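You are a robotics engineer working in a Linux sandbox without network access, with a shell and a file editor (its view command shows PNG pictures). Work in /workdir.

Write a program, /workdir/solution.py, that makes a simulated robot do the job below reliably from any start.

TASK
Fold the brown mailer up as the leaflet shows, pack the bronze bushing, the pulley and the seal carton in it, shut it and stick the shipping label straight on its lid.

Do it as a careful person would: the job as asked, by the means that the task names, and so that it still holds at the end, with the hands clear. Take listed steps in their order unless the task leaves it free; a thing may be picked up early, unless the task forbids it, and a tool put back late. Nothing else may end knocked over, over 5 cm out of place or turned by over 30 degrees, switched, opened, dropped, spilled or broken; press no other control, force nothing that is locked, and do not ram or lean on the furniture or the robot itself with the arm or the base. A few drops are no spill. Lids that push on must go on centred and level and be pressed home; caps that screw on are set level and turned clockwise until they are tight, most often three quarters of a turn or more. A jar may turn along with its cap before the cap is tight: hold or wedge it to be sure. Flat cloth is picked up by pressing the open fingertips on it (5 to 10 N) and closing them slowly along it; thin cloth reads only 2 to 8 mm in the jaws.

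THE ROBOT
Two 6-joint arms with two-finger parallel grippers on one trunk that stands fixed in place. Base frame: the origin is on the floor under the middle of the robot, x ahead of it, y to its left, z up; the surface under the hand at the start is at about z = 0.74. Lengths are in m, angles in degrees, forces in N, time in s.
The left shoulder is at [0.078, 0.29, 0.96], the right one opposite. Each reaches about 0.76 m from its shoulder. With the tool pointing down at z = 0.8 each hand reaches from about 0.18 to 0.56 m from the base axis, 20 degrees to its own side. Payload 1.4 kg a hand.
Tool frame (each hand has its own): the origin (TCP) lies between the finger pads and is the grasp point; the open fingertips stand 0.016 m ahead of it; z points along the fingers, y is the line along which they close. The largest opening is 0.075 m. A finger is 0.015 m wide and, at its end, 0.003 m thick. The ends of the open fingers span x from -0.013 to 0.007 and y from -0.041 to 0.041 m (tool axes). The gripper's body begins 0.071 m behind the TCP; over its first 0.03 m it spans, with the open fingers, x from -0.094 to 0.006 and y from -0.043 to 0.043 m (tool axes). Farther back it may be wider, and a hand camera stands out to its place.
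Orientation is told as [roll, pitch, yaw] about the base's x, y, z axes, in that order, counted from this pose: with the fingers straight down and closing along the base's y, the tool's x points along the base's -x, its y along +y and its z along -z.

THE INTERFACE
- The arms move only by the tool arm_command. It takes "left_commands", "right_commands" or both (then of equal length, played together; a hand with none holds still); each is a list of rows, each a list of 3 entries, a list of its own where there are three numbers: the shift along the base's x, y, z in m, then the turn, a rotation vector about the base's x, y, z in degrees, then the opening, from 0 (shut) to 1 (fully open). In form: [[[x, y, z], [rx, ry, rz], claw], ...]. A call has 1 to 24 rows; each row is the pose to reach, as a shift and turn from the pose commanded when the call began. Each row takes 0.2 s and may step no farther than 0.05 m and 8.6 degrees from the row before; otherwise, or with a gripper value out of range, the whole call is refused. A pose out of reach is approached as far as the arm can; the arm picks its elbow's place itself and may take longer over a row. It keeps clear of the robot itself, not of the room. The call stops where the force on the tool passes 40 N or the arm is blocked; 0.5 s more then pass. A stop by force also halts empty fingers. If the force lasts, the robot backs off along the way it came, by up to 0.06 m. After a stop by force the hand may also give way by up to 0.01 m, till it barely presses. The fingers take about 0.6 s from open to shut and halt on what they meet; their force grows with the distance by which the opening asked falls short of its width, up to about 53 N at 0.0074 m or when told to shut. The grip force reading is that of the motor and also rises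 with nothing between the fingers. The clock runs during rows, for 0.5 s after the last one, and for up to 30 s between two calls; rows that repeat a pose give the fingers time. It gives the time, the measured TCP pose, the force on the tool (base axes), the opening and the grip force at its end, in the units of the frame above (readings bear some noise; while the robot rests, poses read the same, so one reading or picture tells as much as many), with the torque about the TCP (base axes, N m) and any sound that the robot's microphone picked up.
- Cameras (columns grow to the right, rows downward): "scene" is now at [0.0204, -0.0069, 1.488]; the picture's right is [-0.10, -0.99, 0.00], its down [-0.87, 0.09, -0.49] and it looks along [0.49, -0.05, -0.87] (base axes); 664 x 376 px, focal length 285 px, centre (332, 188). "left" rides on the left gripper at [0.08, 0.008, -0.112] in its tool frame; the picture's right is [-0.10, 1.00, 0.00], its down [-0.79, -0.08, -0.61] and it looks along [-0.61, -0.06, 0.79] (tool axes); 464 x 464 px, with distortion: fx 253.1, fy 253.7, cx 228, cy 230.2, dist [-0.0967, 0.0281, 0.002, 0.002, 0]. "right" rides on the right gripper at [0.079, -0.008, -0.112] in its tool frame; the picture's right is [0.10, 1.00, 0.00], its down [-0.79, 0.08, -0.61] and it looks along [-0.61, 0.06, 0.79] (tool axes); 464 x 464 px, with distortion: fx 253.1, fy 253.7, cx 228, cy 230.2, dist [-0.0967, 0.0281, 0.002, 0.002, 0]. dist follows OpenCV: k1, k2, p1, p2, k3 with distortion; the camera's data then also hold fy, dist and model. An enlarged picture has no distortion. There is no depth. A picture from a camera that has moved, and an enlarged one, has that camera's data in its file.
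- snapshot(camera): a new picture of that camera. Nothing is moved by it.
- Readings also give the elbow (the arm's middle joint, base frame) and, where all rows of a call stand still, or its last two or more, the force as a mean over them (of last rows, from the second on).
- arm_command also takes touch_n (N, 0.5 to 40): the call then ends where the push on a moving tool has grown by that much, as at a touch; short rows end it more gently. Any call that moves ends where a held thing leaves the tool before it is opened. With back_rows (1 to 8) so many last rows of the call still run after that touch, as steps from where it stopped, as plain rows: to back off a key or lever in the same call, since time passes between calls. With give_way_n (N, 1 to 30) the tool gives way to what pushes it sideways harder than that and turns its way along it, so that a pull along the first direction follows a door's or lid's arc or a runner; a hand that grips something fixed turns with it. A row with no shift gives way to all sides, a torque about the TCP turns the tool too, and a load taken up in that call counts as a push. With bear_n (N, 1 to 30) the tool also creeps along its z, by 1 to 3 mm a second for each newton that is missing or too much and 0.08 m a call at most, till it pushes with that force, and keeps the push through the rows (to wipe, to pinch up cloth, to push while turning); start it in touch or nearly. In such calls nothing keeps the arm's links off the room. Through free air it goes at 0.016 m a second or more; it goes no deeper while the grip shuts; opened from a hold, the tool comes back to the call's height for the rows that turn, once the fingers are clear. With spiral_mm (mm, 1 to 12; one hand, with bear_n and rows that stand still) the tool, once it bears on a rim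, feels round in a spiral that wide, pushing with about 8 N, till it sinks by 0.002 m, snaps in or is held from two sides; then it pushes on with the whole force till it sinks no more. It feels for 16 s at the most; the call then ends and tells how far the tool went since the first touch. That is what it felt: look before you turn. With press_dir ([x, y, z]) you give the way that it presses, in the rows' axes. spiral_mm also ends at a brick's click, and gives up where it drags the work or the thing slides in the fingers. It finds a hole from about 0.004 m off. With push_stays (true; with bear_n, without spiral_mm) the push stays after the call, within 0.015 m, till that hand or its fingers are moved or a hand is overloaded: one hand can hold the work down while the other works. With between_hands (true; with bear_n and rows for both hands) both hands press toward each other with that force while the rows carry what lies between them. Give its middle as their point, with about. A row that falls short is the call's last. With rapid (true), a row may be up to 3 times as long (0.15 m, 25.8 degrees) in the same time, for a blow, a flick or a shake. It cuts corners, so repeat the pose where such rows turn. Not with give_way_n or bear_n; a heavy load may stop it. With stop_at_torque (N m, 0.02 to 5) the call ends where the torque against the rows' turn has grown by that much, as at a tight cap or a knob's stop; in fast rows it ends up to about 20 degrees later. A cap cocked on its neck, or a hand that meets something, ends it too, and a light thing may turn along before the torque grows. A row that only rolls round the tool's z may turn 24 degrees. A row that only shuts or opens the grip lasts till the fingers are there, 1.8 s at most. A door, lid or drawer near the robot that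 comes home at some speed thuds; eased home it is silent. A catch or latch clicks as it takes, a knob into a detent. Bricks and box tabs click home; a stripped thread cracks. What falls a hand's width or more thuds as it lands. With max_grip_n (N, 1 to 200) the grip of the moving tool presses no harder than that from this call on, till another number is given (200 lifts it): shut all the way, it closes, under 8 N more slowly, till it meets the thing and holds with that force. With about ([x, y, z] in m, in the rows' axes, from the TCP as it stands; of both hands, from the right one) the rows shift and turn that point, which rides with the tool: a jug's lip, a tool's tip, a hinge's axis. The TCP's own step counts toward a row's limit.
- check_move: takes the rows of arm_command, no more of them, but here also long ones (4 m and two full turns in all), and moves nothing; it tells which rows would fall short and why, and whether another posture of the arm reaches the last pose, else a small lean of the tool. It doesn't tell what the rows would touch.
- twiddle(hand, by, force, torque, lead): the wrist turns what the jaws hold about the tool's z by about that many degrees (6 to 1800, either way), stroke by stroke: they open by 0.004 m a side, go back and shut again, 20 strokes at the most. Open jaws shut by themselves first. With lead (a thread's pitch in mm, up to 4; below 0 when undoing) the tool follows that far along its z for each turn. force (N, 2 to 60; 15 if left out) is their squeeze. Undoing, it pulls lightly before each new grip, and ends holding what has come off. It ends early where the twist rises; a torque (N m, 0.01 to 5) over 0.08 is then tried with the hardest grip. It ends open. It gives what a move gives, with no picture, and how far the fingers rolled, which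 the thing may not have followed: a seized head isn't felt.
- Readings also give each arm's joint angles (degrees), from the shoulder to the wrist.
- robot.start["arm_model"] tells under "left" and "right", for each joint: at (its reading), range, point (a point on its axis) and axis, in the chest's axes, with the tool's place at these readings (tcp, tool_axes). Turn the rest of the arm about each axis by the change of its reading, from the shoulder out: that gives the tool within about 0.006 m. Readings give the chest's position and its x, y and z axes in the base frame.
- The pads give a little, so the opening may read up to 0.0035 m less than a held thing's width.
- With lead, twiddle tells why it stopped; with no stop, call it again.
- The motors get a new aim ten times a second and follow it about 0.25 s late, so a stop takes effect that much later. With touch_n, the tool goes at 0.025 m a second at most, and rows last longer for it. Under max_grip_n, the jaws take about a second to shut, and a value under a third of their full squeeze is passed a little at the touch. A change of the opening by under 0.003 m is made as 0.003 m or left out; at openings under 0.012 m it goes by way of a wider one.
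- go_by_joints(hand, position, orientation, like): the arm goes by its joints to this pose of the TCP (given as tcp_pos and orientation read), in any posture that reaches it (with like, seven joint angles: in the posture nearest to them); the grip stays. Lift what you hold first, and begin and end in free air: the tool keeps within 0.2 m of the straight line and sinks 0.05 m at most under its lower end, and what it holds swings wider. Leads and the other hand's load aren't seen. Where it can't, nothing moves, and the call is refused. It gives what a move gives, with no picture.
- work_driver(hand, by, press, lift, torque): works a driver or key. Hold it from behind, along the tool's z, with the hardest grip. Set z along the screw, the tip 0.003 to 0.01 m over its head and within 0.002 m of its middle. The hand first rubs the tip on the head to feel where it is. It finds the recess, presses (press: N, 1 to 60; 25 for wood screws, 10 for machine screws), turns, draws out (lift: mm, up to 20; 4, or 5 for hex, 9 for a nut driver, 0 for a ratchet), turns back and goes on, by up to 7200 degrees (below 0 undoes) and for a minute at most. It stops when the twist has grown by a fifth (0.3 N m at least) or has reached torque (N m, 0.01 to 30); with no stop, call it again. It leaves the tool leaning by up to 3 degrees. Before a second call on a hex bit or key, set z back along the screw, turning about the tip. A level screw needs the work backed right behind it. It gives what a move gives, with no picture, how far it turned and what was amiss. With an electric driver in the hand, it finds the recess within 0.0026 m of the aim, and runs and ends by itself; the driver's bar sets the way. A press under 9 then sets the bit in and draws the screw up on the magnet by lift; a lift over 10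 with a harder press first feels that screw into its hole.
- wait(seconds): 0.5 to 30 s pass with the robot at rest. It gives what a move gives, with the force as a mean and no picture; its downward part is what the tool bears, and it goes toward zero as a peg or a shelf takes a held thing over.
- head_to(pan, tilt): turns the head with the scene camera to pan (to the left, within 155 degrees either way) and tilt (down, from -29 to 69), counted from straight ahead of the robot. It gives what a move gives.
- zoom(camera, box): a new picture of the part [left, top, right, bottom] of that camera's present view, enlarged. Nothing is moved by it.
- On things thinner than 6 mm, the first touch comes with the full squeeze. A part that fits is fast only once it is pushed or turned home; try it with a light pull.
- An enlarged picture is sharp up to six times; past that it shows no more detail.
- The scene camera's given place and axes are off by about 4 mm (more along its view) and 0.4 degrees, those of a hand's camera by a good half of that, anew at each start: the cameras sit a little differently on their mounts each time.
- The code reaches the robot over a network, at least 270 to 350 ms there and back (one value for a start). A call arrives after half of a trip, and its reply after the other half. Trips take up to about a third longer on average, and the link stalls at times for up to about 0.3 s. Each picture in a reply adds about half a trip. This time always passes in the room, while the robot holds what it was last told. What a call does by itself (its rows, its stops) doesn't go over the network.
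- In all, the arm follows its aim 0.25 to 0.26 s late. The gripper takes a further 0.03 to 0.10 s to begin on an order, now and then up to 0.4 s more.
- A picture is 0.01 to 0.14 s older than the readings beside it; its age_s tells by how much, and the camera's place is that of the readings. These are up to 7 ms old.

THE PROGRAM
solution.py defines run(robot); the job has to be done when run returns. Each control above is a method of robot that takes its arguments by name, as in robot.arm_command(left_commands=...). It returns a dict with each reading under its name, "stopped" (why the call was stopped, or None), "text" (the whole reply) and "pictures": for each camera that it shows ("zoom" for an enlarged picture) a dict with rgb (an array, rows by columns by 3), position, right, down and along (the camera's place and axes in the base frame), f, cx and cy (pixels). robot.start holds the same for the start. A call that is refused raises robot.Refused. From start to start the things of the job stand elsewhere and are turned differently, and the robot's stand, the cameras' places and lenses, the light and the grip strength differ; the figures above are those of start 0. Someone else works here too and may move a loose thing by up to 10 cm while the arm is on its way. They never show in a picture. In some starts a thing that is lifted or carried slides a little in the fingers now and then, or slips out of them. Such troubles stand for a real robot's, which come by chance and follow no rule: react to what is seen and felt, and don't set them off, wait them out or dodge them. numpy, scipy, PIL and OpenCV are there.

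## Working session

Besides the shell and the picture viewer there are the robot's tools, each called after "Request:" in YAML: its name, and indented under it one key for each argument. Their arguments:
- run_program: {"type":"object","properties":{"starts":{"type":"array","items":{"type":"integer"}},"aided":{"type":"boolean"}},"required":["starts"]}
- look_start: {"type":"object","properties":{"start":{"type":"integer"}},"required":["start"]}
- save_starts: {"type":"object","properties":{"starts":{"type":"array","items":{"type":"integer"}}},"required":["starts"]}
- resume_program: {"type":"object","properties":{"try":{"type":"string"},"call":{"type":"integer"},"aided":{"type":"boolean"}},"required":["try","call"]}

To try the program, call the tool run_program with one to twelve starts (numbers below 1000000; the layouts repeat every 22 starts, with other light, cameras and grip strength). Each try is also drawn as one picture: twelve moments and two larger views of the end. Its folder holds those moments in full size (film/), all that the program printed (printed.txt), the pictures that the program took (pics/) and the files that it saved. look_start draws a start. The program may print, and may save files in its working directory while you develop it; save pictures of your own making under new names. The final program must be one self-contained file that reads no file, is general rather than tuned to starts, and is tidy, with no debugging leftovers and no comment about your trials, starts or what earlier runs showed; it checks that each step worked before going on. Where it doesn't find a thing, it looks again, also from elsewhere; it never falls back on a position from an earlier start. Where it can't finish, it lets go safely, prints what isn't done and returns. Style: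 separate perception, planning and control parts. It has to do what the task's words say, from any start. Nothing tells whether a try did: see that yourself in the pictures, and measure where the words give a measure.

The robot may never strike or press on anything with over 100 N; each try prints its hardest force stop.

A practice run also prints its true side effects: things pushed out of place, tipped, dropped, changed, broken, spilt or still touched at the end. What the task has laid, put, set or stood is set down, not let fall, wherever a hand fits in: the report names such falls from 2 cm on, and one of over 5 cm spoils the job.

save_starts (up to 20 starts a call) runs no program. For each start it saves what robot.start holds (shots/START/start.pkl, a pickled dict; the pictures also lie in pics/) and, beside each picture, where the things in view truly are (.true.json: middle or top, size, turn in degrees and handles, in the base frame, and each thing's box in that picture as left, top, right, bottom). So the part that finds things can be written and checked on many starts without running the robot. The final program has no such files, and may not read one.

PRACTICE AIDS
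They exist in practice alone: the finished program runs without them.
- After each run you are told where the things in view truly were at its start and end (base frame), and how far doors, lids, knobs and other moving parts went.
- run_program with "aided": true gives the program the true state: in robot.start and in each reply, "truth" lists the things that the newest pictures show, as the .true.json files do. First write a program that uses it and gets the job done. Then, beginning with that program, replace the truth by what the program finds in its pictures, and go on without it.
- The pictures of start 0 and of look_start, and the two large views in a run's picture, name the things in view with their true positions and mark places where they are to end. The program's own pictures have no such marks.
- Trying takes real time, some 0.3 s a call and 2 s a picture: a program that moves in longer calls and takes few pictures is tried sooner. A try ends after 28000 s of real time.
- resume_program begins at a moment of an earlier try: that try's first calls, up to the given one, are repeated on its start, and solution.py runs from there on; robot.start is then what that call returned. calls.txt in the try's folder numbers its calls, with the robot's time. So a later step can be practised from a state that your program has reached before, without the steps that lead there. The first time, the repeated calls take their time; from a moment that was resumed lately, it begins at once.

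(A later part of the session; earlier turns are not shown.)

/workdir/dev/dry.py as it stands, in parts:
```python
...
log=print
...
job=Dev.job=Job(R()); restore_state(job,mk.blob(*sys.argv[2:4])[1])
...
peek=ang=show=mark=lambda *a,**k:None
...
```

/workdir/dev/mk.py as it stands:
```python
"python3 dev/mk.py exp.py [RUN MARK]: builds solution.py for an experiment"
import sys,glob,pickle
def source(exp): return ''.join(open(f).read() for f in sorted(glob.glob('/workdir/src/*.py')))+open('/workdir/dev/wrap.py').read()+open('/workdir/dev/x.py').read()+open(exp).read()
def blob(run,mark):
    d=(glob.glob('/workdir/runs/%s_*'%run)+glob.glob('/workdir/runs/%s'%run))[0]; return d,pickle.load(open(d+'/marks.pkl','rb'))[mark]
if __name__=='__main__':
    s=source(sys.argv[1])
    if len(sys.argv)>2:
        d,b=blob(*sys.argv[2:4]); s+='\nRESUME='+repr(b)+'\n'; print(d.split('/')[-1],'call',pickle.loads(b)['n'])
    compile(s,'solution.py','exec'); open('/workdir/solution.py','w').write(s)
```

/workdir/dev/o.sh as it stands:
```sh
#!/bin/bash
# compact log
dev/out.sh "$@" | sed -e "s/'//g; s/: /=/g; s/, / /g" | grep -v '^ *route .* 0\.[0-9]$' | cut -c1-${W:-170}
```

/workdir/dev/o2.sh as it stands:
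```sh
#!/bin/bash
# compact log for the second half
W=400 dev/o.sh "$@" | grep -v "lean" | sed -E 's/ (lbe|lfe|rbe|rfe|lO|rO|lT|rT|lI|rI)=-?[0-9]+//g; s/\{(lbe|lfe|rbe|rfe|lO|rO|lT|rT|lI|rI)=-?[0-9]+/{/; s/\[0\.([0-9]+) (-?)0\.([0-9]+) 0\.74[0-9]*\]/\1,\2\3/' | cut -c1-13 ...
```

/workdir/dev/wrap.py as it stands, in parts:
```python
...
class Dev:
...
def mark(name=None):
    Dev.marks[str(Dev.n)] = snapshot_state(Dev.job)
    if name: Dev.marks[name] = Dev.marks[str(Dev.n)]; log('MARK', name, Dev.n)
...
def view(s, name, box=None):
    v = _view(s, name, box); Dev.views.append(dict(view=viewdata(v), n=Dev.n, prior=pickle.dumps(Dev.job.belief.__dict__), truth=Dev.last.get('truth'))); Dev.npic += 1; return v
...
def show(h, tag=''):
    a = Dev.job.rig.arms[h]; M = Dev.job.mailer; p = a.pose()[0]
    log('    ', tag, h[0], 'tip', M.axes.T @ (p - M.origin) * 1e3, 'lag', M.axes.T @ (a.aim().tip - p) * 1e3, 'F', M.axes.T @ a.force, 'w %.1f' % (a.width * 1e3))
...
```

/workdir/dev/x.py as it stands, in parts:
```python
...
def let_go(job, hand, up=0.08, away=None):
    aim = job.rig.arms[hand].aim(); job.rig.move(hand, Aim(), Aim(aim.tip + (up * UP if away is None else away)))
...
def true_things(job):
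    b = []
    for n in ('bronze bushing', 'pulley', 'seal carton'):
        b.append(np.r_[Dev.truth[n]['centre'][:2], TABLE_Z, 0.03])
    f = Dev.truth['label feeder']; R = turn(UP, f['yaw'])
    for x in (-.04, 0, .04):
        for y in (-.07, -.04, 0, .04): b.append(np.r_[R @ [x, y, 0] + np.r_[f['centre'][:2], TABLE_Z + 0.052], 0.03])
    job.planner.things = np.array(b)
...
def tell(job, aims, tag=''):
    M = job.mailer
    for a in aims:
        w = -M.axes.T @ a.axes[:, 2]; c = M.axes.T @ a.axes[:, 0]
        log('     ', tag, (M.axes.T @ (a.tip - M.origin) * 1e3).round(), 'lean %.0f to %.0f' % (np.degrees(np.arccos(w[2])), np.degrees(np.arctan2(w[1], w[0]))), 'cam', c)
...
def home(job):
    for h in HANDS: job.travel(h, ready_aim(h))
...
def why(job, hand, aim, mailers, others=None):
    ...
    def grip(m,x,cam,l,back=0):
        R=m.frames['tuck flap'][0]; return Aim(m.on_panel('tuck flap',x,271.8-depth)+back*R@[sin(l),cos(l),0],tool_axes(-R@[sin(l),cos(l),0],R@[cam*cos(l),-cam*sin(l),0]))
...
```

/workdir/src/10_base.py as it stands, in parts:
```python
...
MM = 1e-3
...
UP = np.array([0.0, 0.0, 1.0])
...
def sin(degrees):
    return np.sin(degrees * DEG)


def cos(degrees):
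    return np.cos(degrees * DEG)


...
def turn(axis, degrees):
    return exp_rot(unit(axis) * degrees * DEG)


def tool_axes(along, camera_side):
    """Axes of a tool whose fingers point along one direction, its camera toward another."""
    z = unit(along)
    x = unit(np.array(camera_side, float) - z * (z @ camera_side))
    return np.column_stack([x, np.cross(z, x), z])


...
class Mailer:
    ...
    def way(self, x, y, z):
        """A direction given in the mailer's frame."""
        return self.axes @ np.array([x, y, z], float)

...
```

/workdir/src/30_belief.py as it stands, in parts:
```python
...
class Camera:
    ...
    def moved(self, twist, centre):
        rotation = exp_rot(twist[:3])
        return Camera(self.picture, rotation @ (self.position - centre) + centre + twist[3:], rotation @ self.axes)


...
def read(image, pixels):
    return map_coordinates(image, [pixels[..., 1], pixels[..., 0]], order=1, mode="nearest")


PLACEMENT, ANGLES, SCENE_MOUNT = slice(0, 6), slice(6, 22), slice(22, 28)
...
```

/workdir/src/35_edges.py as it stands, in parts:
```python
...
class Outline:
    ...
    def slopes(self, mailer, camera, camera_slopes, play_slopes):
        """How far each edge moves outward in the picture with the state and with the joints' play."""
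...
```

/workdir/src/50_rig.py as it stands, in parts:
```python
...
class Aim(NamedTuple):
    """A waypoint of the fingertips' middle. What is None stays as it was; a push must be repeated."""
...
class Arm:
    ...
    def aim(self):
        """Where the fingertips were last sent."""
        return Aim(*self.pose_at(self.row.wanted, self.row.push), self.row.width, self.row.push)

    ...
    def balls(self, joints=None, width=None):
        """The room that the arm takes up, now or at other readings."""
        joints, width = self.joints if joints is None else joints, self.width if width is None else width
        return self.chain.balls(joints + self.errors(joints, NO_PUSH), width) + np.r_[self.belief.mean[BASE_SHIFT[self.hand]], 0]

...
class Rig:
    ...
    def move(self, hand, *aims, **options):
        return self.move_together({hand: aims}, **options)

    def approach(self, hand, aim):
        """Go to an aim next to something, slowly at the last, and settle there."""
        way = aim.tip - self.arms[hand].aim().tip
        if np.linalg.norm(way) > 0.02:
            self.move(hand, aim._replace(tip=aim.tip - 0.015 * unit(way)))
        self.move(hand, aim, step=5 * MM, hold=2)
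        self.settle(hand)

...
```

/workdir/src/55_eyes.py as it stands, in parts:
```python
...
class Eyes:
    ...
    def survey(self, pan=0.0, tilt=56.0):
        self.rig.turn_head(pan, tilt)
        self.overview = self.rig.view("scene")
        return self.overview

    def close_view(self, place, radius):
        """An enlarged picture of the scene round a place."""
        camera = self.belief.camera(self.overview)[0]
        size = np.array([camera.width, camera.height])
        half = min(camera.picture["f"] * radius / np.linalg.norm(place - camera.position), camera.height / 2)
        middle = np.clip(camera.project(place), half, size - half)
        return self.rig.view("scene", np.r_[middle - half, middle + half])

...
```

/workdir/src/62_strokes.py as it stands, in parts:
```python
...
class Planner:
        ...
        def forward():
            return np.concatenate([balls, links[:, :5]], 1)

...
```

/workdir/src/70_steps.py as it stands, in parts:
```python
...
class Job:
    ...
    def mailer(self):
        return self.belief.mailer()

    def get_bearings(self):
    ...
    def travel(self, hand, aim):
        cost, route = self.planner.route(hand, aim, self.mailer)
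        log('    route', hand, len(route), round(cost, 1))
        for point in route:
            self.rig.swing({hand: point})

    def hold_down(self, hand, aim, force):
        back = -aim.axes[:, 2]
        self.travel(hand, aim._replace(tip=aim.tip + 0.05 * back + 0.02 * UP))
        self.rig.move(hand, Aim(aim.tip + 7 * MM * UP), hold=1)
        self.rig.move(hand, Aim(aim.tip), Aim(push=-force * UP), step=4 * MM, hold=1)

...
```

```bash
cd /workdir && dev/o2.sh 4 400 1:12; grep -E "pull|shut|at " runs/084_start5/log.txt | cut -c1-170
```

```text
 #568 pic0 scene fit 0.63 [429.3 25.9] -89.6 {fw=91 bw=90 l=87 tf=85 lW=93 rW=94}
 #568 419,025 -90.0 0 {bw=90 fw=90 lW=92 l=90 rW=93 tf=89}
MARK pushed 568
 #577 at {centre=[0.375 -0.267 0.815] size=[0.076 0.07 0.0] yaw=-94.0 tilt=0 foot_top_z=[0.815 0.816]}
MARK at 577
 r tip [290. -64.7 81.1] lag [-0.1 -4. -6.1] F [-0.8 -9.7 8.8] w 0.2
 #580 shut {centre=[0.375 -0.267 0.823] size=[0.076 0.07 0.0] yaw=-94.0 tilt=0 foot_top_z=[0.815 0.832]}
MARK gripped 580
 r tip [288.3 -72.6 81.7] lag [ 0.9 -6.1 -1.7] F [-0.4 7.6 -6.1] w 0.2
 #582 pull {centre=[0.368 -0.267 0.824] size=[0.076 0.07 0.0] yaw=-93.0 tilt=0 foot_top_z=[0.815 0.832]}
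 r tip [ 289.7 -101. 87.6] lag [-2.1 2.4 2.4] F [-0.2 3.1 -1.1] w 0.2
 #584 pull {centre=[0.339 -0.269 0.826] size=[0.076 0.07 0.0] yaw=-94.0 tilt=13 foot_top_z=[0.815 0.838]}
 r tip [ 288.6 -114.4 112.8] lag [-2.1 0.8 2.2] F [ 1. 1.3 -2.7] w 0.2
 #586 pull {centre=[0.323 -0.267 0.839] size=[0.076 0.07 0.0] yaw=-94.0 tilt=41 foot_top_z=[0.815 0.863]}
 r tip [ 287.7 -101.6 161.2] lag [-0.1 3. 3.8] F [-0.8 0. -2.1] w 0.2
 #588 pull {centre=[0.335 -0.264 0.887] size=[0.076 0.07 0.0] yaw=-94.0 tilt=43 foot_top_z=[0.862 0.912]}
MARK lifted 589
calls 589 real 65 s
/workdir/runs/084_start5 11
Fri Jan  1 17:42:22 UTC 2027
  #577 at {'centre': [0.375, -0.267, 0.815], 'size': [0.076, 0.07, 0.0], 'yaw': -94.0, 'tilt': 0, 'foot_top_z': [0.815, 0.816]}
MARK at 577
  #580 shut {'centre': [0.375, -0.267, 0.823], 'size': [0.076, 0.07, 0.0], 'yaw': -94.0, 'tilt': 0, 'foot_top_z': [0.815, 0.832]}
  #582 pull {'centre': [0.368, -0.267, 0.824], 'size': [0.076, 0.07, 0.0], 'yaw': -93.0, 'tilt': 0, 'foot_top_z': [0.815, 0.832]}
  #584 pull {'centre': [0.339, -0.269, 0.826], 'size': [0.076, 0.07, 0.0], 'yaw': -94.0, 'tilt': 13, 'foot_top_z': [0.815, 0.838]}
  #586 pull {'centre': [0.323, -0.267, 0.839], 'size': [0.076, 0.07, 0.0], 'yaw': -94.0, 'tilt': 41, 'foot_top_z': [0.815, 0.863]}
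  #588 pull {'centre': [0.335, -0.264, 0.887], 'size': [0.076, 0.07, 0.0], 'yaw': -94.0, 'tilt': 43, 'foot_top_z': [0.862, 0.912]}
```

View /workdir/tmp/a.png

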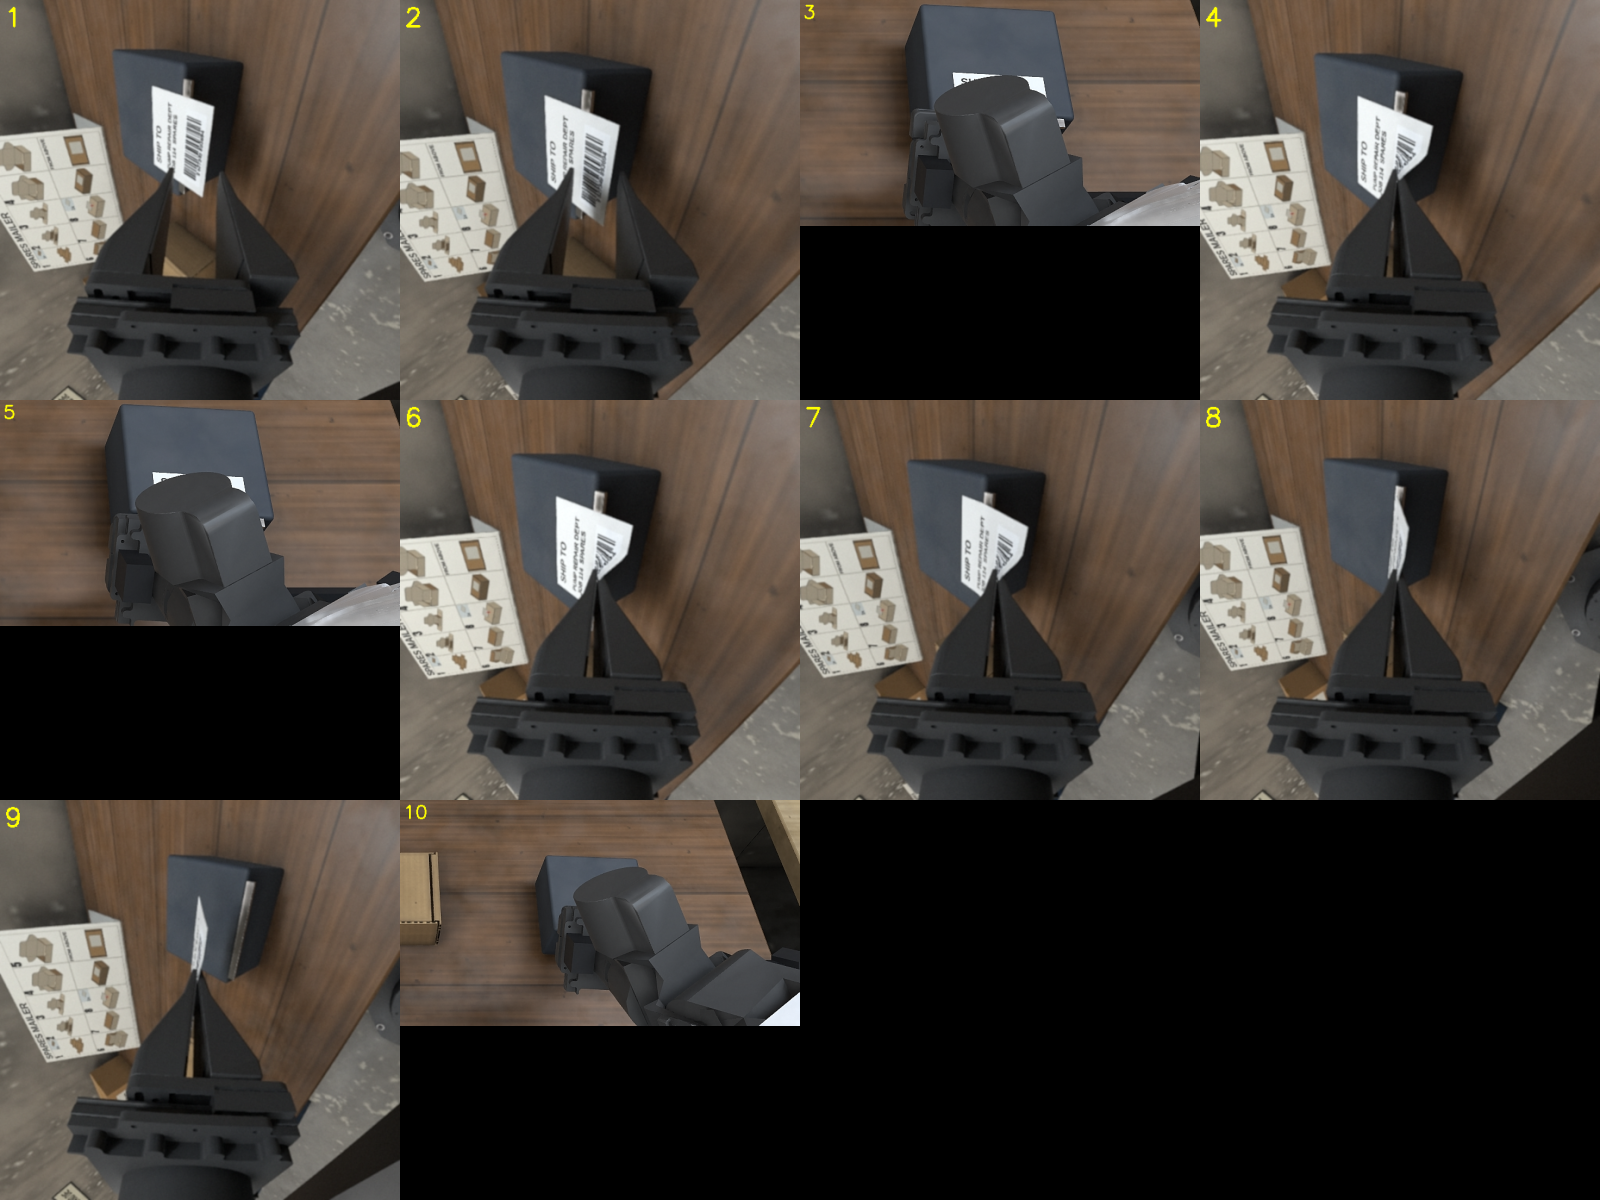

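```bash
cd /workdir
cat > dev/e36.py <<'E'
def lab(tag=''):
    t=Dev.truth['shipping label']; m=Dev.truth['brown mailer']; log('  #%d'%Dev.n,tag,Dev.job.mailer.axes.T@(np.array(t['centre'])-m['centre'])*1e3,t['yaw'],t['tilt'],t['foot_top_z'],'box',m['centre'],m['yaw'])
def label_axes(yaw,az,lean,cam):
    d=turn(UP,yaw)@[sin(az),cos(az),0]; return tool_axes(d*sin(lean)-UP*cos(lean),cam*np.cross(d,UP))
def exp(job):
    true_things(job); rig=job.rig; M=job.mailer; h='right'; L=57; z0=66; P=job.planner
    def at(Y,left,lean=50,up=0):
        A=label_axes(M.yaw,0,lean,1); return Aim(M.at(20,Y,z0+up)-left*MM*A[:,2],A)
    job.travel(h,at(35,L,up=50)._replace(width=0.0)); rig.approach(h,at(35,L,up=8)); rig.view(h); peek(0,0,66,.12); lab('hover'); mark('hover')
    for a in (at(35,L),at(11.7,L-23.3),at(-11.7,L-46.7)):
        rig.move(h,a,step=4*MM,hold=2); show(h); rig.view(h); lab()
    mark('laid')
    c,hold=P.hold('left',[M.at(x,22,66) for x in (0,10,20)],6,[M],rig.arms[h].balls()); log('hold',c); tell(job,[hold]); why(job,'left',hold,[M])
    job.hold_down('left',hold,6); rig.view(h); lab('held'); mark('held')
    a=rig.arms[h].aim(); rig.move(h,Aim(a.tip+0.004*UP,width=0.012),hold=4,max_grip_n=200); rig.view(h); lab('open')
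    rig.move(h,Aim(a.tip+M.way(0,-.03,.012)),step=4*MM,hold=1); show(h); rig.view(h); lab('out')
    rig.move(h,Aim(a.tip+M.way(0,-.04,.06))); job.let_go('left'); home(job); peek(0,0,66,.12); lab('free'); mark('free')
E
python3 dev/dry.py dev/e36.py 084 lifted | grep -v '#'; python3 dev/mk.py dev/e36.py 084 lifted
```

```text
    route right 1 0.2
hold 0.2860352620808885
       [ 5. 24. 69.] lean 28 to -178 cam [-0.7 -0.6 -0.4]
      why {'l': -1} margin 42 body 202 arm 36 table 66 [ 29.  49.  73.  46.  67. -21.]
    route left 1 0.0
   ! 597 ['left'] 4 rows gap 36 margin 33 low 139 [array([ 29. ,  48.1,  72.5,  47.4,  67.2, -20.9])]
   ! 598 ['left'] 4 rows gap 35 margin 41 low 130 [array([ 29. ,  48.8,  73.2,  46.2,  67.2, -20.9])]
   ! 599 ['right'] 1 rows gap 34 margin 48 low 98 [array([ 58.9,  37.8, 109.1,   3. , 130.2, -43.3])]
   ! 600 ['right'] 8 rows gap 36 margin 46 low 99 [array([ 62.6,  34.5, 112.2,   6.2, 132.1, -38.9])]
    route left 1 0.0
    route right 1 0.1
ok 604
084_start5 call 589
```

Request:
resume_program:
  try: "084_start5"
  call: 589
  aided: true

```text
start 5: the program ran to its end; ended at 1412 s after 24 calls; force stops 0; side effects: none; picture: runs/085_start5/film.png
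truly, at the start (base frame, m): brown mailer middle [0.353, 0.16, 0.741], turned -91.0 degrees; bronze bushing middle [0.293, 0.471, 0.749], turned 61.0 degrees; brown mailer inside top [0.357, 0.16, 0.743], turned -91.0 degrees; pulley middle [0.457, 0.446, 0.748], turned 45.0 degrees; seal carton middle [0.604, 0.357, 0.748], turned 109.0 degrees; shipping label middle [0.375, -0.267, 0.815], turned -94.0 degrees; label feeder middle [0.423, -0.27, 0.777], turned -94.0 degrees; brown mailer left front ear middle [0.274, 0.275, 0.741], turned to -0.0 degrees (shut 90.0, open 0.0); brown mailer left outer wall middle [0.356, 0.285, 0.741], turned to -0.0 degrees (shut 90.0, open 0.0); brown mailer left wall top middle [0.357, 0.32, 0.741], turned to -0.0 degrees (shut 90.0, open 0.0); brown mailer left inner wall middle [0.358, 0.354, 0.741], turned to -0.0 degrees (shut 90.0, open 0.0); brown mailer front wall middle [0.27, 0.162, 0.741], turned to 0.0 degrees (shut 90.0, open 0.0); brown mailer left back ear middle [0.437, 0.271, 0.741], turned to 0.0 degrees (shut 90.0, open 0.0); brown mailer back wall middle [0.436, 0.158, 0.741], turned to -0.0 degrees (shut 90.0, open 0.0); brown mailer right front ear middle [0.269, 0.05, 0.741], turned to -0.0 degrees (shut 90.0, open 0.0); brown mailer left lid wing middle [0.52, 0.261, 0.741], turned to 0.0 degrees (shut 90.0, open 0.0)
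truly, at the end (base frame, m): shipping label middle [0.42, 0.002, 0.804], turned -90.0 degrees; label feeder middle [0.401, -0.267, 0.777], turned -93.0 degrees; brown mailer left wall top middle [0.419, 0.116, 0.805], turned to 87.5 degrees (shut 90.0, open 0.0); brown mailer left outer wall middle [0.419, 0.119, 0.773], turned to 89.6 degrees (shut 90.0, open 0.0); brown mailer left inner wall middle [0.419, 0.112, 0.774], turned to 91.9 degrees (shut 90.0, open 0.0); brown mailer left lid wing middle [0.42, 0.107, 0.779], turned to 92.2 degrees (shut 90.0, open 0.0); brown mailer right wall top middle [0.419, -0.065, 0.805], turned to 83.9 degrees (shut 90.0, open 0.0); brown mailer right outer wall middle [0.419, -0.068, 0.773], turned to 89.6 degrees (shut 90.0, open 0.0); brown mailer right inner wall middle [0.419, -0.061, 0.775], turned to 95.4 degrees (shut 90.0, open 0.0); brown mailer right lid wing middle [0.42, -0.055, 0.779], turned to 93.4 degrees (shut 90.0, open 0.0); brown mailer front wall middle [0.367, 0.025, 0.773], turned to 89.2 degrees (shut 90.0, open 0.0); brown mailer lid middle [0.419, 0.025, 0.802], turned to 91.5 degrees (shut 90.0, open 0.0); brown mailer tuck flap middle [0.37, 0.025, 0.772], turned to 88.1 degrees (shut 90.0, open 0.0); brown mailer back wall middle [0.47, 0.025, 0.773], turned to 91.2 degrees (shut 90.0, open 0.0)
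truly, parts that move: brown mailer left front ear turns from 90 (shut) to 0 (open) degrees: -0 at the start, -0 to -0 on the way, -0 at the end; brown mailer left outer wall turns from 90 (shut) to 0 (open) degrees: -0 at the start, -0 to 89.6 on the way, 89.6 at the end; brown mailer left wall top turns from 90 (shut) to 0 (open) degrees: -0 at the start, -0 to 87.7 on the way, 87.5 at the end; brown mailer left inner wall turns from 90 (shut) to 0 (open) degrees: -0 at the start, -0 to 91.9 on the way, 91.9 at the end; brown mailer front wall turns from 90 (shut) to 0 (open) degrees: 0 at the start, 0 to 90.4 on the way, 89.2 at the end; brown mailer left back ear turns from 90 (shut) to 0 (open) degrees: 0 at the start, 0 to 0 on the way, 0 at the end; brown mailer back wall turns from 90 (shut) to 0 (open) degrees: -0 at the start, -0 to 91.2 on the way, 91.2 at the end; brown mailer right front ear turns from 90 (shut) to 0 (open) degrees: -0 at the start, -0 to 89.5 on the way, 89.5 at the end
```

```bash
cd /workdir && dev/o2.sh 4 400 1:12
```

```text
 #594 hover [20. 5.9 94. ] -90.0 44 [0.811 0.86] box 419,025 -90.0
MARK hover 594
 r tip [ 18.5 -9.2 101.8] lag [1.5 0.5 0.8] F [-0.8 0.3 2.2] w 0.2
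 #596 [20.1 7.9 88. ] -90.0 40 [0.806 0.851] box 419,025 -90.0
 r tip [ 22. -13.7 85.2] lag [-2. -0.4 2.4] F [-0. -0.8 1.8] w 0.2
 #598 [25. 6.8 80. ] -90.0 20 [0.806 0.835] box 419,025 -90.0
 r tip [ 20.3 -18. 72.3] lag [-0.3 -1.6 0.3] F [0.4 0.4 1.2] w 0.2
 #600 [23. 2.8 73. ] -90.0 0 [0.806 0.822] box 419,025 -90.0
MARK laid 600
hold 0.2860352620808885
 why {l=-1} margin 42 body 202 arm 35 table 66 [ 29. 49. 73. 46. 67. -21.]
 #604 held [23. 1.8 70. ] -90.0 2 [0.803 0.819] box 419,025 -90.0
MARK held 604
 #606 open [23. 0.8 67. ] -90.0 3 [0.802 0.814] box 419,025 -90.0
 r tip [ 22.5 -50.4 80.4] lag [-2.5 0.8 4.3] F [-2.8 2.3 -1.9] w 12.2
 #608 out [23. 0.8 63. ] -90.0 3 [0.802 0.806] box 419,025 -90.0
 #613 free [23. 0.8 63. ] -90.0 3 [0.802 0.806] box 419,025 -90.0
MARK free 613
calls 613 real 76 s
/workdir/runs/085_start5 10
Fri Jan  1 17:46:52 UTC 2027
```

View /workdir/tmp/a.png

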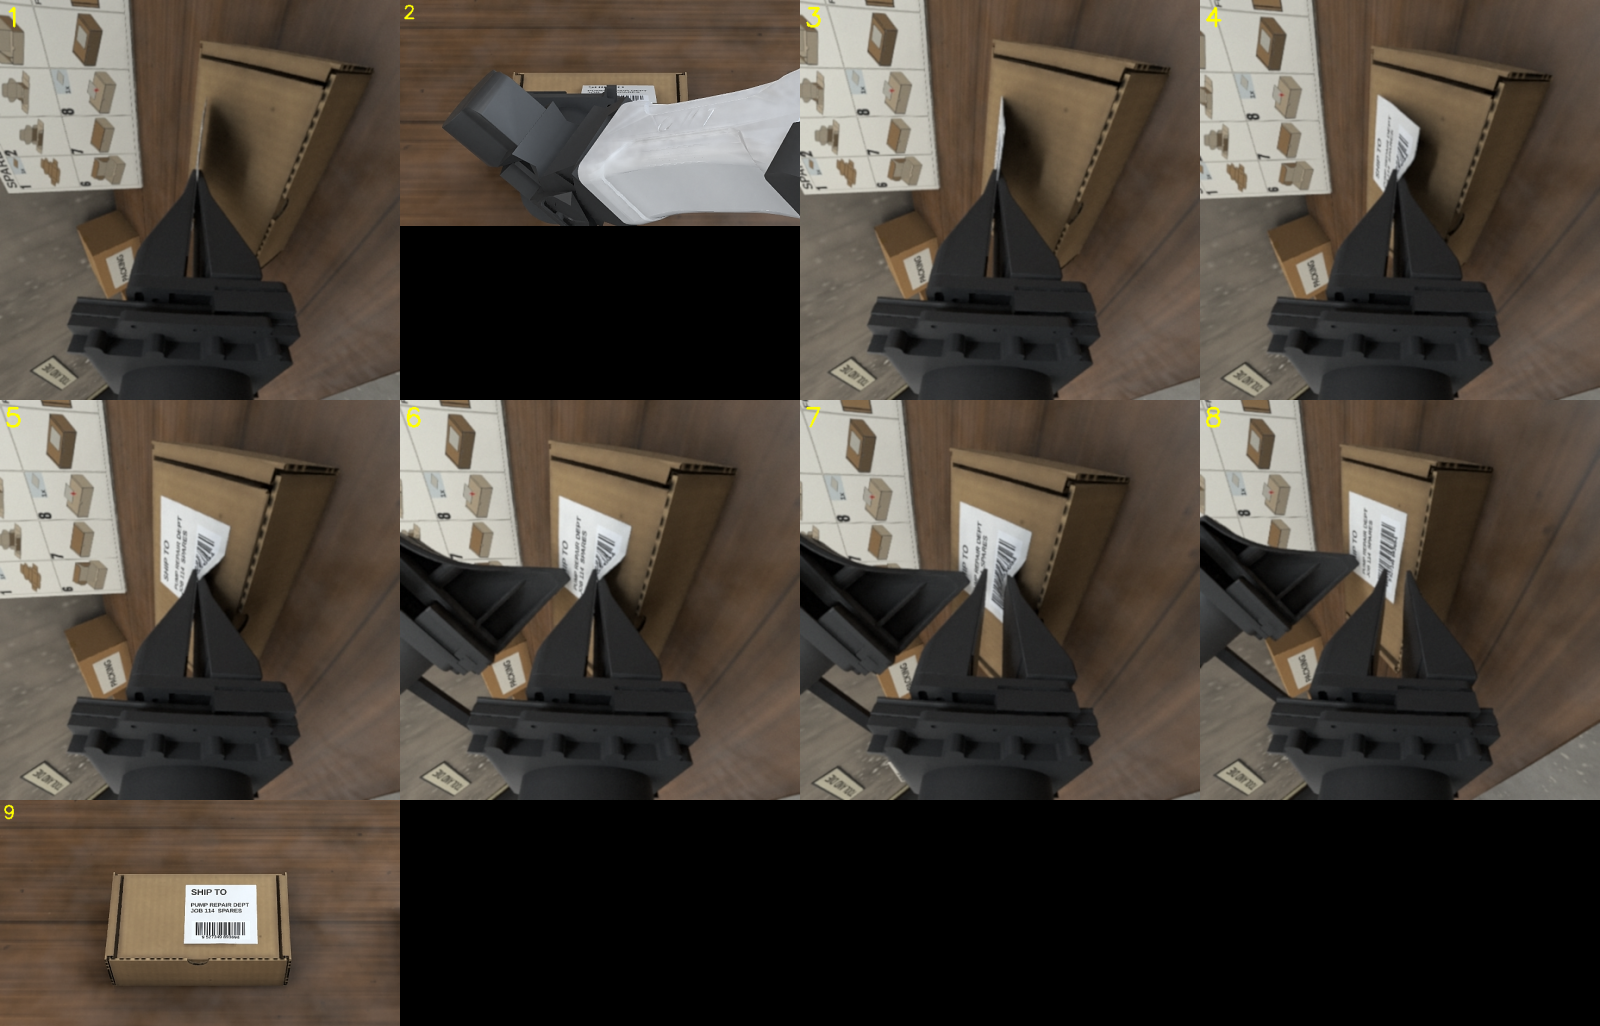

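```bash
cd /workdir
cat src/30_belief.py src/35_edges.py
```

```text
# ======================================================================================
# Perception: one estimate of the mailer, the cameras and the arms' reading errors
# ======================================================================================


class Camera:
    def __init__(self, picture, position, axes):
        self.picture, self.position, self.axes = picture, position, axes
        self.height, self.width = picture["rgb"].shape[:2]

    def project(self, points):
        local = (points - self.position) @ self.axes
        depth = np.maximum(local[..., 2], 1e-3)
        x, y = local[..., 0] / depth, local[..., 1] / depth
        if "dist" in self.picture:
            k1, k2, p1, p2, _ = self.picture["dist"]
            r2 = np.minimum(x * x + y * y, 2.5)
            gain = 1 + k1 * r2 + k2 * r2 * r2
            x, y = (x * gain + 2 * p1 * x * y + p2 * (r2 + 2 * x * x),
                    y * gain + p1 * (r2 + 2 * y * y) + 2 * p2 * x * y)
        f = self.picture["f"]
        return np.stack([self.picture["cx"] + f * x, self.picture["cy"] + self.picture.get("fy", f) * y], -1)

    def shows(self, pixels, border=3):
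        return ((pixels >= border) & (pixels <= [self.width - 1 - border, self.height - 1 - border])).all(-1)

    def moved(self, twist, centre):
        rotation = exp_rot(twist[:3])
        return Camera(self.picture, rotation @ (self.position - centre) + centre + twist[3:], rotation @ self.axes)


class View:
    """A picture with the arms' readings at that moment."""

    def __init__(self, name, picture, joints, widths):
        self.name, self.picture, self.joints, self.widths = name, picture, joints, widths
        self.position = np.array(picture["position"], float)
        axes = np.column_stack([picture["right"], picture["down"], picture["along"]])
        self.axes = Rotation.from_matrix(axes).as_matrix()
        logs = np.log(cv2.GaussianBlur(picture["rgb"].astype(np.float32), (0, 0), 0.6) + 4)
        self.light = logs[..., 1]
        self.warmth = cv2.GaussianBlur(logs[..., 0] - logs[..., 2], (0, 0), 1.0)
        self.redness = cv2.GaussianBlur(logs[..., 0] - logs[..., 1], (0, 0), 0.8)


def read(image, pixels):
    return map_coordinates(image, [pixels[..., 1], pixels[..., 0]], order=1, mode="nearest")


PLACEMENT, ANGLES, SCENE_MOUNT = slice(0, 6), slice(6, 22), slice(22, 28)
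OFFSETS = {"left": slice(28, 34), "right": slice(46, 52)}
FLEX = {"left": slice(34, 40), "right": slice(52, 58)}
HAND_MOUNT = {"left": slice(40, 46), "right": slice(58, 64)}
BASE_SHIFT = {"left": slice(64, 67), "right": slice(67, 70)}
STATE_SIZE = 70


class Belief:
    """Mean and covariance of the mailer's place and folds, the camera mounts and the joints' errors."""

    def __init__(self):
        self.mean, spread = np.zeros(STATE_SIZE), np.zeros(STATE_SIZE)
        self.mean[2] = TABLE_Z
        spread[PLACEMENT] = [0.01, 0.01, 0.1 * MM, 0.03 * DEG, 0.03 * DEG, 3 * DEG]
        spread[ANGLES] = 0.05 * DEG
        spread[SCENE_MOUNT] = [0.4 * DEG] * 3 + [5 * MM] * 3
        for hand in HANDS:
            spread[OFFSETS[hand]] = 2.5 * DEG
            self.mean[FLEX[hand]] = np.array([0.08, 0.08, 0.08, 0.3, 0.3, 0.3]) * DEG
            spread[FLEX[hand]] = np.array([0.01, 0.08, 0.1, 0.25, 0.2, 0.01]) * DEG
            spread[HAND_MOUNT[hand]] = [0.25 * DEG] * 3 + [2.5 * MM] * 3
            spread[BASE_SHIFT[hand]] = 6 * MM
        self.cov = np.diag(spread ** 2)
        self.card_warmth = {}

    def mailer(self, state=None):
        state = self.mean if state is None else state
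        return Mailer(state[PLACEMENT], state[ANGLES])

    def loosen(self, index, spread, value=None):
        """Forget what was known of one number."""
        self.cov[index, :] = self.cov[:, index] = 0
        self.cov[index, index] = spread ** 2
        if value is not None:
            self.mean[index] = value

    def expect_place(self, shift, degrees, centre=None, yaw=None):
        for axis in (0, 1):
            self.loosen(axis, shift, None if centre is None else centre[axis])
        self.loosen(5, degrees * DEG, None if yaw is None else yaw * DEG)

    def expect_fold(self, crease, spread, angle=None):
        self.loosen(ANGLES.start + CREASES.index(crease), spread * DEG, None if angle is None else angle * DEG)

    def joint_errors(self, hand, joints, state=None):
        """True joint angles less those read, for an arm that bears only its own weight."""
        state = self.mean if state is None else state
        return state[OFFSETS[hand]] + state[FLEX[hand]] * CHAINS[hand].weight_torques(joints)

    def camera(self, view, state=None, play=np.zeros(6)):
        """The true camera of a view, and how its turn and shift depend on the state and the joints' play."""
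        state = self.mean if state is None else state
        slopes = np.zeros((6, STATE_SIZE))
        if view.name == "scene":
            slopes[:, SCENE_MOUNT] = np.eye(6)
            camera = Camera(view.picture, view.position, view.axes)
            return camera.moved(state[SCENE_MOUNT] + 0.1 * play, view.position), slopes, 0.1 * np.eye(6)
        chain, joints = CHAINS[view.name], view.joints[view.name]
        read_tcp, read_axes = chain.forward(joints)[:2]
        tcp, axes, points, joint_axes = chain.forward(joints + self.joint_errors(view.name, joints, state) + play)
        mount = state[HAND_MOUNT[view.name]]
        position = tcp + axes @ (read_axes.T @ (view.position - read_tcp) + mount[3:])
        by_joint = np.vstack([joint_axes.T, np.cross(joint_axes, position - points).T])
        slopes[:, OFFSETS[view.name]] = by_joint
        slopes[:, FLEX[view.name]] = by_joint * chain.weight_torques(joints)
        slopes[:, HAND_MOUNT[view.name]] = np.kron(np.eye(2), axes)
        slopes[3:, BASE_SHIFT[view.name]] = np.eye(3)
        position = position + state[BASE_SHIFT[view.name]]
        return Camera(view.picture, position, axes @ exp_rot(mount[:3]) @ read_axes.T @ view.axes), slopes, by_joint

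    def robot_balls(self, view, state=None):
        state = self.mean if state is None else state
        return np.vstack([
            CHAINS[hand].balls(joints + self.joint_errors(hand, joints, state), view.widths[hand])
            + np.r_[state[BASE_SHIFT[hand]], 0]
            for hand, joints in view.joints.items()
        ])


JOINT_PLAY = np.array([0.12, 0.12, 0.15, 0.2, 0.2, 0.25]) * DEG


def hidden_by_balls(eye, points, balls, margin):
    """Which points have one of the balls in front of them."""
    balls = balls[np.linalg.norm(balls[:, :3] - eye, axis=1) > balls[:, 3] + 0.035]
    rays = points - eye
    lengths = np.linalg.norm(rays, axis=1)[:, None]
    centres = balls[:, :3] - eye
    along = (rays / lengths) @ centres.T
    across = (centres ** 2).sum(1) - along ** 2
    return ((across < (balls[:, 3] + margin) ** 2) & (along > 0) & (along < lengths + balls[:, 3])).any(1)


class Outline:
    """The cut edges of the mailer that a camera should see."""

    def __init__(self, mailer, camera, balls=None):
        rotations = mailer.rotations[EDGE_PANEL]
        points = np.einsum("nij,nj->ni", rotations, EDGE_POINT) + mailer.shifts[EDGE_PANEL]
        outward = np.einsum("nij,nj->ni", rotations, EDGE_NORMAL)
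        faces = rotations[:, :, 2]
        to_eye = camera.position - points
        distances = np.linalg.norm(to_eye, axis=1)
        facing = (faces * to_eye).sum(1) / distances
        points = points + faces * np.sign(facing)[:, None] * CARD / 2
        pixels = camera.project(points)
        keep = camera.shows(pixels, 5) & (np.abs(facing) > 0.12) & ((points - camera.position) @ camera.axes[:, 2] > 0.03)
        keep[keep] = mailer.first_hit(camera.position, (points - outward * MM)[keep], EDGE_PANEL[keep])[1] > 1 - 2 * MM / distances[keep]
        if balls is not None:
            keep[keep] = ~hidden_by_balls(camera.position, points[keep], balls, 2 * MM)
        self.panels, self.points, self.pixels = EDGE_PANEL[keep], points[keep], pixels[keep]
        outward, faces = outward[keep], faces[keep]
        self.outward = outward
        tangents = camera.project(self.points + np.cross(outward, faces) * MM) - self.pixels
        normals = tangents[:, ::-1] * [1, -1] / np.linalg.norm(tangents, axis=1)[:, None]
        inward = camera.project(self.points - outward * MM) - self.pixels
        self.normals = -normals * np.sign((inward * normals).sum(1))[:, None]
        self.scale = camera.picture["f"] / distances[keep]  # pixels per metre
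        self.gradients = np.stack(
            [((camera.project(self.points + step) - self.pixels) * self.normals).sum(1) / MM for step in np.eye(3) * MM], 1
        )

    def slopes(self, mailer, camera, camera_slopes, play_slopes):
        """How far each edge moves outward in the picture with the state and with the joints' play."""
        by_twist = -np.c_[np.cross(self.points - camera.position, self.gradients), self.gradients]
        slopes = by_twist @ camera_slopes
        slopes[:, :3] += self.gradients
        slopes[:, 3:6] += np.cross(self.points - mailer.origin, self.gradients) @ mailer.axes
        for column, name in enumerate(CREASES):
            rotation, shift = mailer.frames[name]
            pivot, axis = rotation @ PANELS[name].pivot + shift, rotation @ PANELS[name].axis
            swing = np.cross(self.points - pivot, self.gradients) @ axis
            slopes[:, ANGLES.start + column] = swing * MOVED_BY[self.panels, column]
        return slopes, by_twist @ play_slopes


def find_edges(view, outline, reach, card_warmth, candidates=3):
    """Offsets (pixels, outward) and strengths of the likeliest card edges near each predicted one."""
    half = 3
    spacing = np.maximum(0.5, reach * outline.scale / 14)[:, None]
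    steps = np.arange(-14 - half, 15 + half)
    pixels = outline.pixels[:, None] + (steps * spacing)[..., None] * outline.normals[:, None]
    sideways = (outline.normals[:, ::-1] * [1, -1] * (1.2 * MM * outline.scale)[:, None])[:, None]
    light, warmth = (
        sum(read(image, pixels + k * sideways) for k in (-1, 0, 1)) / 3 for image in (view.light, view.warmth)
    )
    count = len(steps) - 2 * half
    inside = sum(light[:, k:k + count] for k in range(half)) / half
    outside = sum(light[:, half + 1 + k:half + 1 + k + count] for k in range(half)) / half
    strength = inside - outside
    warm = warmth > card_warmth - 0.22
    strength *= warm[:, :count] & warm[:, -count:]
    peaks = (strength[:, 1:-1] >= strength[:, :-2]) & (strength[:, 1:-1] > strength[:, 2:]) & (strength[:, 1:-1] > 0.08)
    ranked = np.argsort(-np.where(peaks, strength[:, 1:-1], 0), axis=1)[:, :candidates]
    before, at, after = (np.take_along_axis(strength, ranked + k, 1) for k in range(3))
    offsets = (ranked + 1 - 14 + 0.5 * (before - after) / np.minimum(before - 2 * at + after, -1e-6)) * spacing
    found = np.take_along_axis(peaks, ranked, 1)
    return np.where(found, offsets, 1e3), np.where(found, at, 0)


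def fit_edges(belief, views, start=None, reaches=(8, 5, 3, 2)):
    """Fit the mailer's edges to the views. Returns the new mean and covariance and how well each panel matched."""
    size = STATE_SIZE + 6 * len(views)
    prior = np.r_[belief.mean, np.zeros(size - STATE_SIZE)]
    information = np.diag(np.r_[np.zeros(STATE_SIZE), np.tile(JOINT_PLAY ** -2, len(views))])
    information[:STATE_SIZE, :STATE_SIZE] = np.linalg.inv(belief.cov)
    state = prior.copy()
    if start is not None:
        state[:len(start)] = start
    for reach in reaches:
        mailer, blocks = belief.mailer(state), []
        for number, view in enumerate(views):
            play = slice(STATE_SIZE + 6 * number, STATE_SIZE + 6 * number + 6)
            camera, camera_slopes, play_slopes = belief.camera(view, state, state[play])
            outline = Outline(mailer, camera, belief.robot_balls(view, state))
            slopes = np.zeros((len(outline.points), size))
            slopes[:, :STATE_SIZE], slopes[:, play] = outline.slopes(mailer, camera, camera_slopes, play_slopes)
            offsets, strengths = find_edges(view, outline, reach * MM, belief.card_warmth[view.name])
            noise = np.hypot(0.4, 0.3 * MM * outline.scale)
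            blocks.append((slopes, offsets, strengths, noise, reach * MM * outline.scale, outline.panels))
        slopes, offsets, strengths, noise, window, panels = (np.concatenate(part) for part in zip(*blocks))
        step, rows = np.zeros(size), np.arange(len(noise))
        for share in (0.6, 0.45, 0.3, 0.22, 0.16, 0.12):
            width = np.maximum(1.5 * noise, share * window)[:, None]
            misses = offsets - (slopes @ step)[:, None]
            support = np.minimum(strengths / 0.25, 1) / (1 + (misses / width) ** 2) ** 2
            best = support.argmax(1)
            weights = 0.25 * support[rows, best] / np.maximum(noise, 0.5 * width[:, 0]) ** 2
            total = information + (slopes.T * weights) @ slopes
            step = np.linalg.solve(total, information @ (prior - state) + slopes.T @ (weights * offsets[rows, best]))
        state += step
    matched = np.abs(misses[rows, best]) < 2.5 * noise
    matches = {name: (int(matched[panels == n].sum()), int((panels == n).sum())) for n, name in enumerate(NAMES)}
    return state[:STATE_SIZE], np.linalg.inv(total)[:STATE_SIZE, :STATE_SIZE], matches


def match_share(matches, names=NAMES):
    matched, seen = np.sum([matches[name] for name in names], axis=0)
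    return matched / max(seen, 1)


def card_contrast(view):
    """A picture that is 1 on what looks like card, -1 on the table and 0 on what has no warm colour."""
    warm = view.warmth > np.percentile(view.warmth, 85) - 0.33
    warm = cv2.erode(warm.astype(np.uint8), np.ones((3, 3))) > 0
    levels = np.clip(np.exp(view.light[warm]), 0, 255).astype(np.uint8)
    threshold = np.log(cv2.threshold(levels, 0, 255, cv2.THRESH_OTSU)[0] + 1)
    contrast = np.where(warm, np.clip((view.light - threshold) / 0.15, -1, 1), 0).astype(np.float32)
    return contrast, float(np.median(view.warmth[contrast > 0.9]))


def flat_rim():
    """Points and normals of the flat blank's outer rim."""
    beyond = EDGE_POINT[:, :2] + 6 * MM * EDGE_NORMAL[:, :2]
    free = np.all([panel.depth_inside(beyond) < 0 for panel in PANELS.values()], axis=0)
    return EDGE_POINT[free], EDGE_NORMAL[free]


RIM_POINT, RIM_NORMAL = flat_rim()


def search_flat_blank(belief, view):
    """Middle, yaw and score (1 at best) of the flat blank, sought over the whole table."""
    cell, low = 4 * MM, np.array([-0.05, -0.6])
    grid = np.stack(np.meshgrid(np.arange(250), np.arange(300), indexing="ij"), -1) * cell + low
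    camera = belief.camera(view)[0]
    pixels = camera.project(np.dstack([grid, np.full(grid.shape[:2], TABLE_Z + CARD)]))
    contrast, belief.card_warmth[view.name] = card_contrast(view)
    top_view = cv2.GaussianBlur(read(contrast, pixels) * camera.shows(pixels), (0, 0), 1.0).astype(np.float32)
    best = (-1, None, None)
    for yaw in range(-180, 180, 3):
        kernel = np.zeros((151, 151), np.float32)
        for depth, sign in ((-7 * MM, 1), (7 * MM, -1)):
            cells = np.round((RIM_POINT + depth * RIM_NORMAL) @ turn(UP, yaw).T / cell).astype(int) + 75
            np.add.at(kernel, (cells[:, 0], cells[:, 1]), sign / (2 * len(cells)))
        scores = cv2.filter2D(top_view, -1, kernel, borderType=cv2.BORDER_CONSTANT)
        index = np.unravel_index(scores.argmax(), scores.shape)
        if scores[index] > best[0]:
            best = (float(scores[index]), grid[index], yaw)
    return best


def align_hand_view(belief, view):
    """A state under which a hand camera's picture of the flat blank roughly fits."""
    contrast, belief.card_warmth[view.name] = card_contrast(view)
    mailer = belief.mailer()
    camera, slopes, _ = belief.camera(view)
    spread = slopes @ belief.cov @ slopes.T + np.diag([0.2 * DEG] * 3 + [MM] * 3) ** 2
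    root = np.linalg.cholesky(spread)
    points, normals = RIM_POINT @ mailer.axes.T + mailer.origin, RIM_NORMAL @ mailer.axes.T
    error = np.zeros(6)
    for blur, depth in ((10, 15 * MM), (5, 8 * MM), (2, 4 * MM)):
        image = cv2.GaussianBlur(contrast, (0, 0), blur)

        def cost(guess):
            moved = camera.moved(root @ guess, camera.position)
            inner, outer = moved.project(points - depth * normals), moved.project(points + depth * normals)
            seen = moved.shows(inner) & moved.shows(outer)
            return 0.003 * guess @ guess - np.mean((read(image, inner) - read(image, outer)) * seen)

        error = minimize(cost, error, method="BFGS", options=dict(eps=0.02, maxiter=40)).x
    return belief.mean + belief.cov @ slopes.T @ np.linalg.solve(spread, root @ error)
```

```bash
cd /workdir && python3 - <<'E'
import re
s=open('src/30_belief.py').read()
old='''            slopes[:, SCENE_MOUNT] = np.eye(6)
            camera = Camera(view.picture, view.position, view.axes)
            return camera.moved(state[SCENE_MOUNT] + 0.1 * play, view.position), slopes, 0.1 * np.eye(6)'''
new='''            slopes[:, SCENE_MOUNT] = np.eye(6)
            camera = Camera(view.picture, view.position, view.axes)
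            return camera.moved(state[SCENE_MOUNT] + 0.1 * play, view.position), slopes, 0.1 * np.eye(6)'''
assert old in s
E
cat > dev/e37.py <<'E'
def exp(job):
    t=time.time(); log('T0',time.strftime('%H:%M:%S'))
    job.get_bearings(); mark('cal'); log('T1',time.strftime('%H:%M:%S'))
    job.eyes.survey()
    job.eyes.close_view(np.array([.5,.33,.74]),0.26); job.eyes.close_view(np.array([.5,-.3,.8]),0.2)
    for n in ('bronze bushing','pulley','seal carton','shipping label'):
        if n in Dev.truth: job.eyes.close_view(np.array(Dev.truth[n]['centre'])+[.01,0,0],0.09)
    log('T2',time.strftime('%H:%M:%S'))
E
python3 dev/mk.py dev/e37.py
```

```text
(no output)
```

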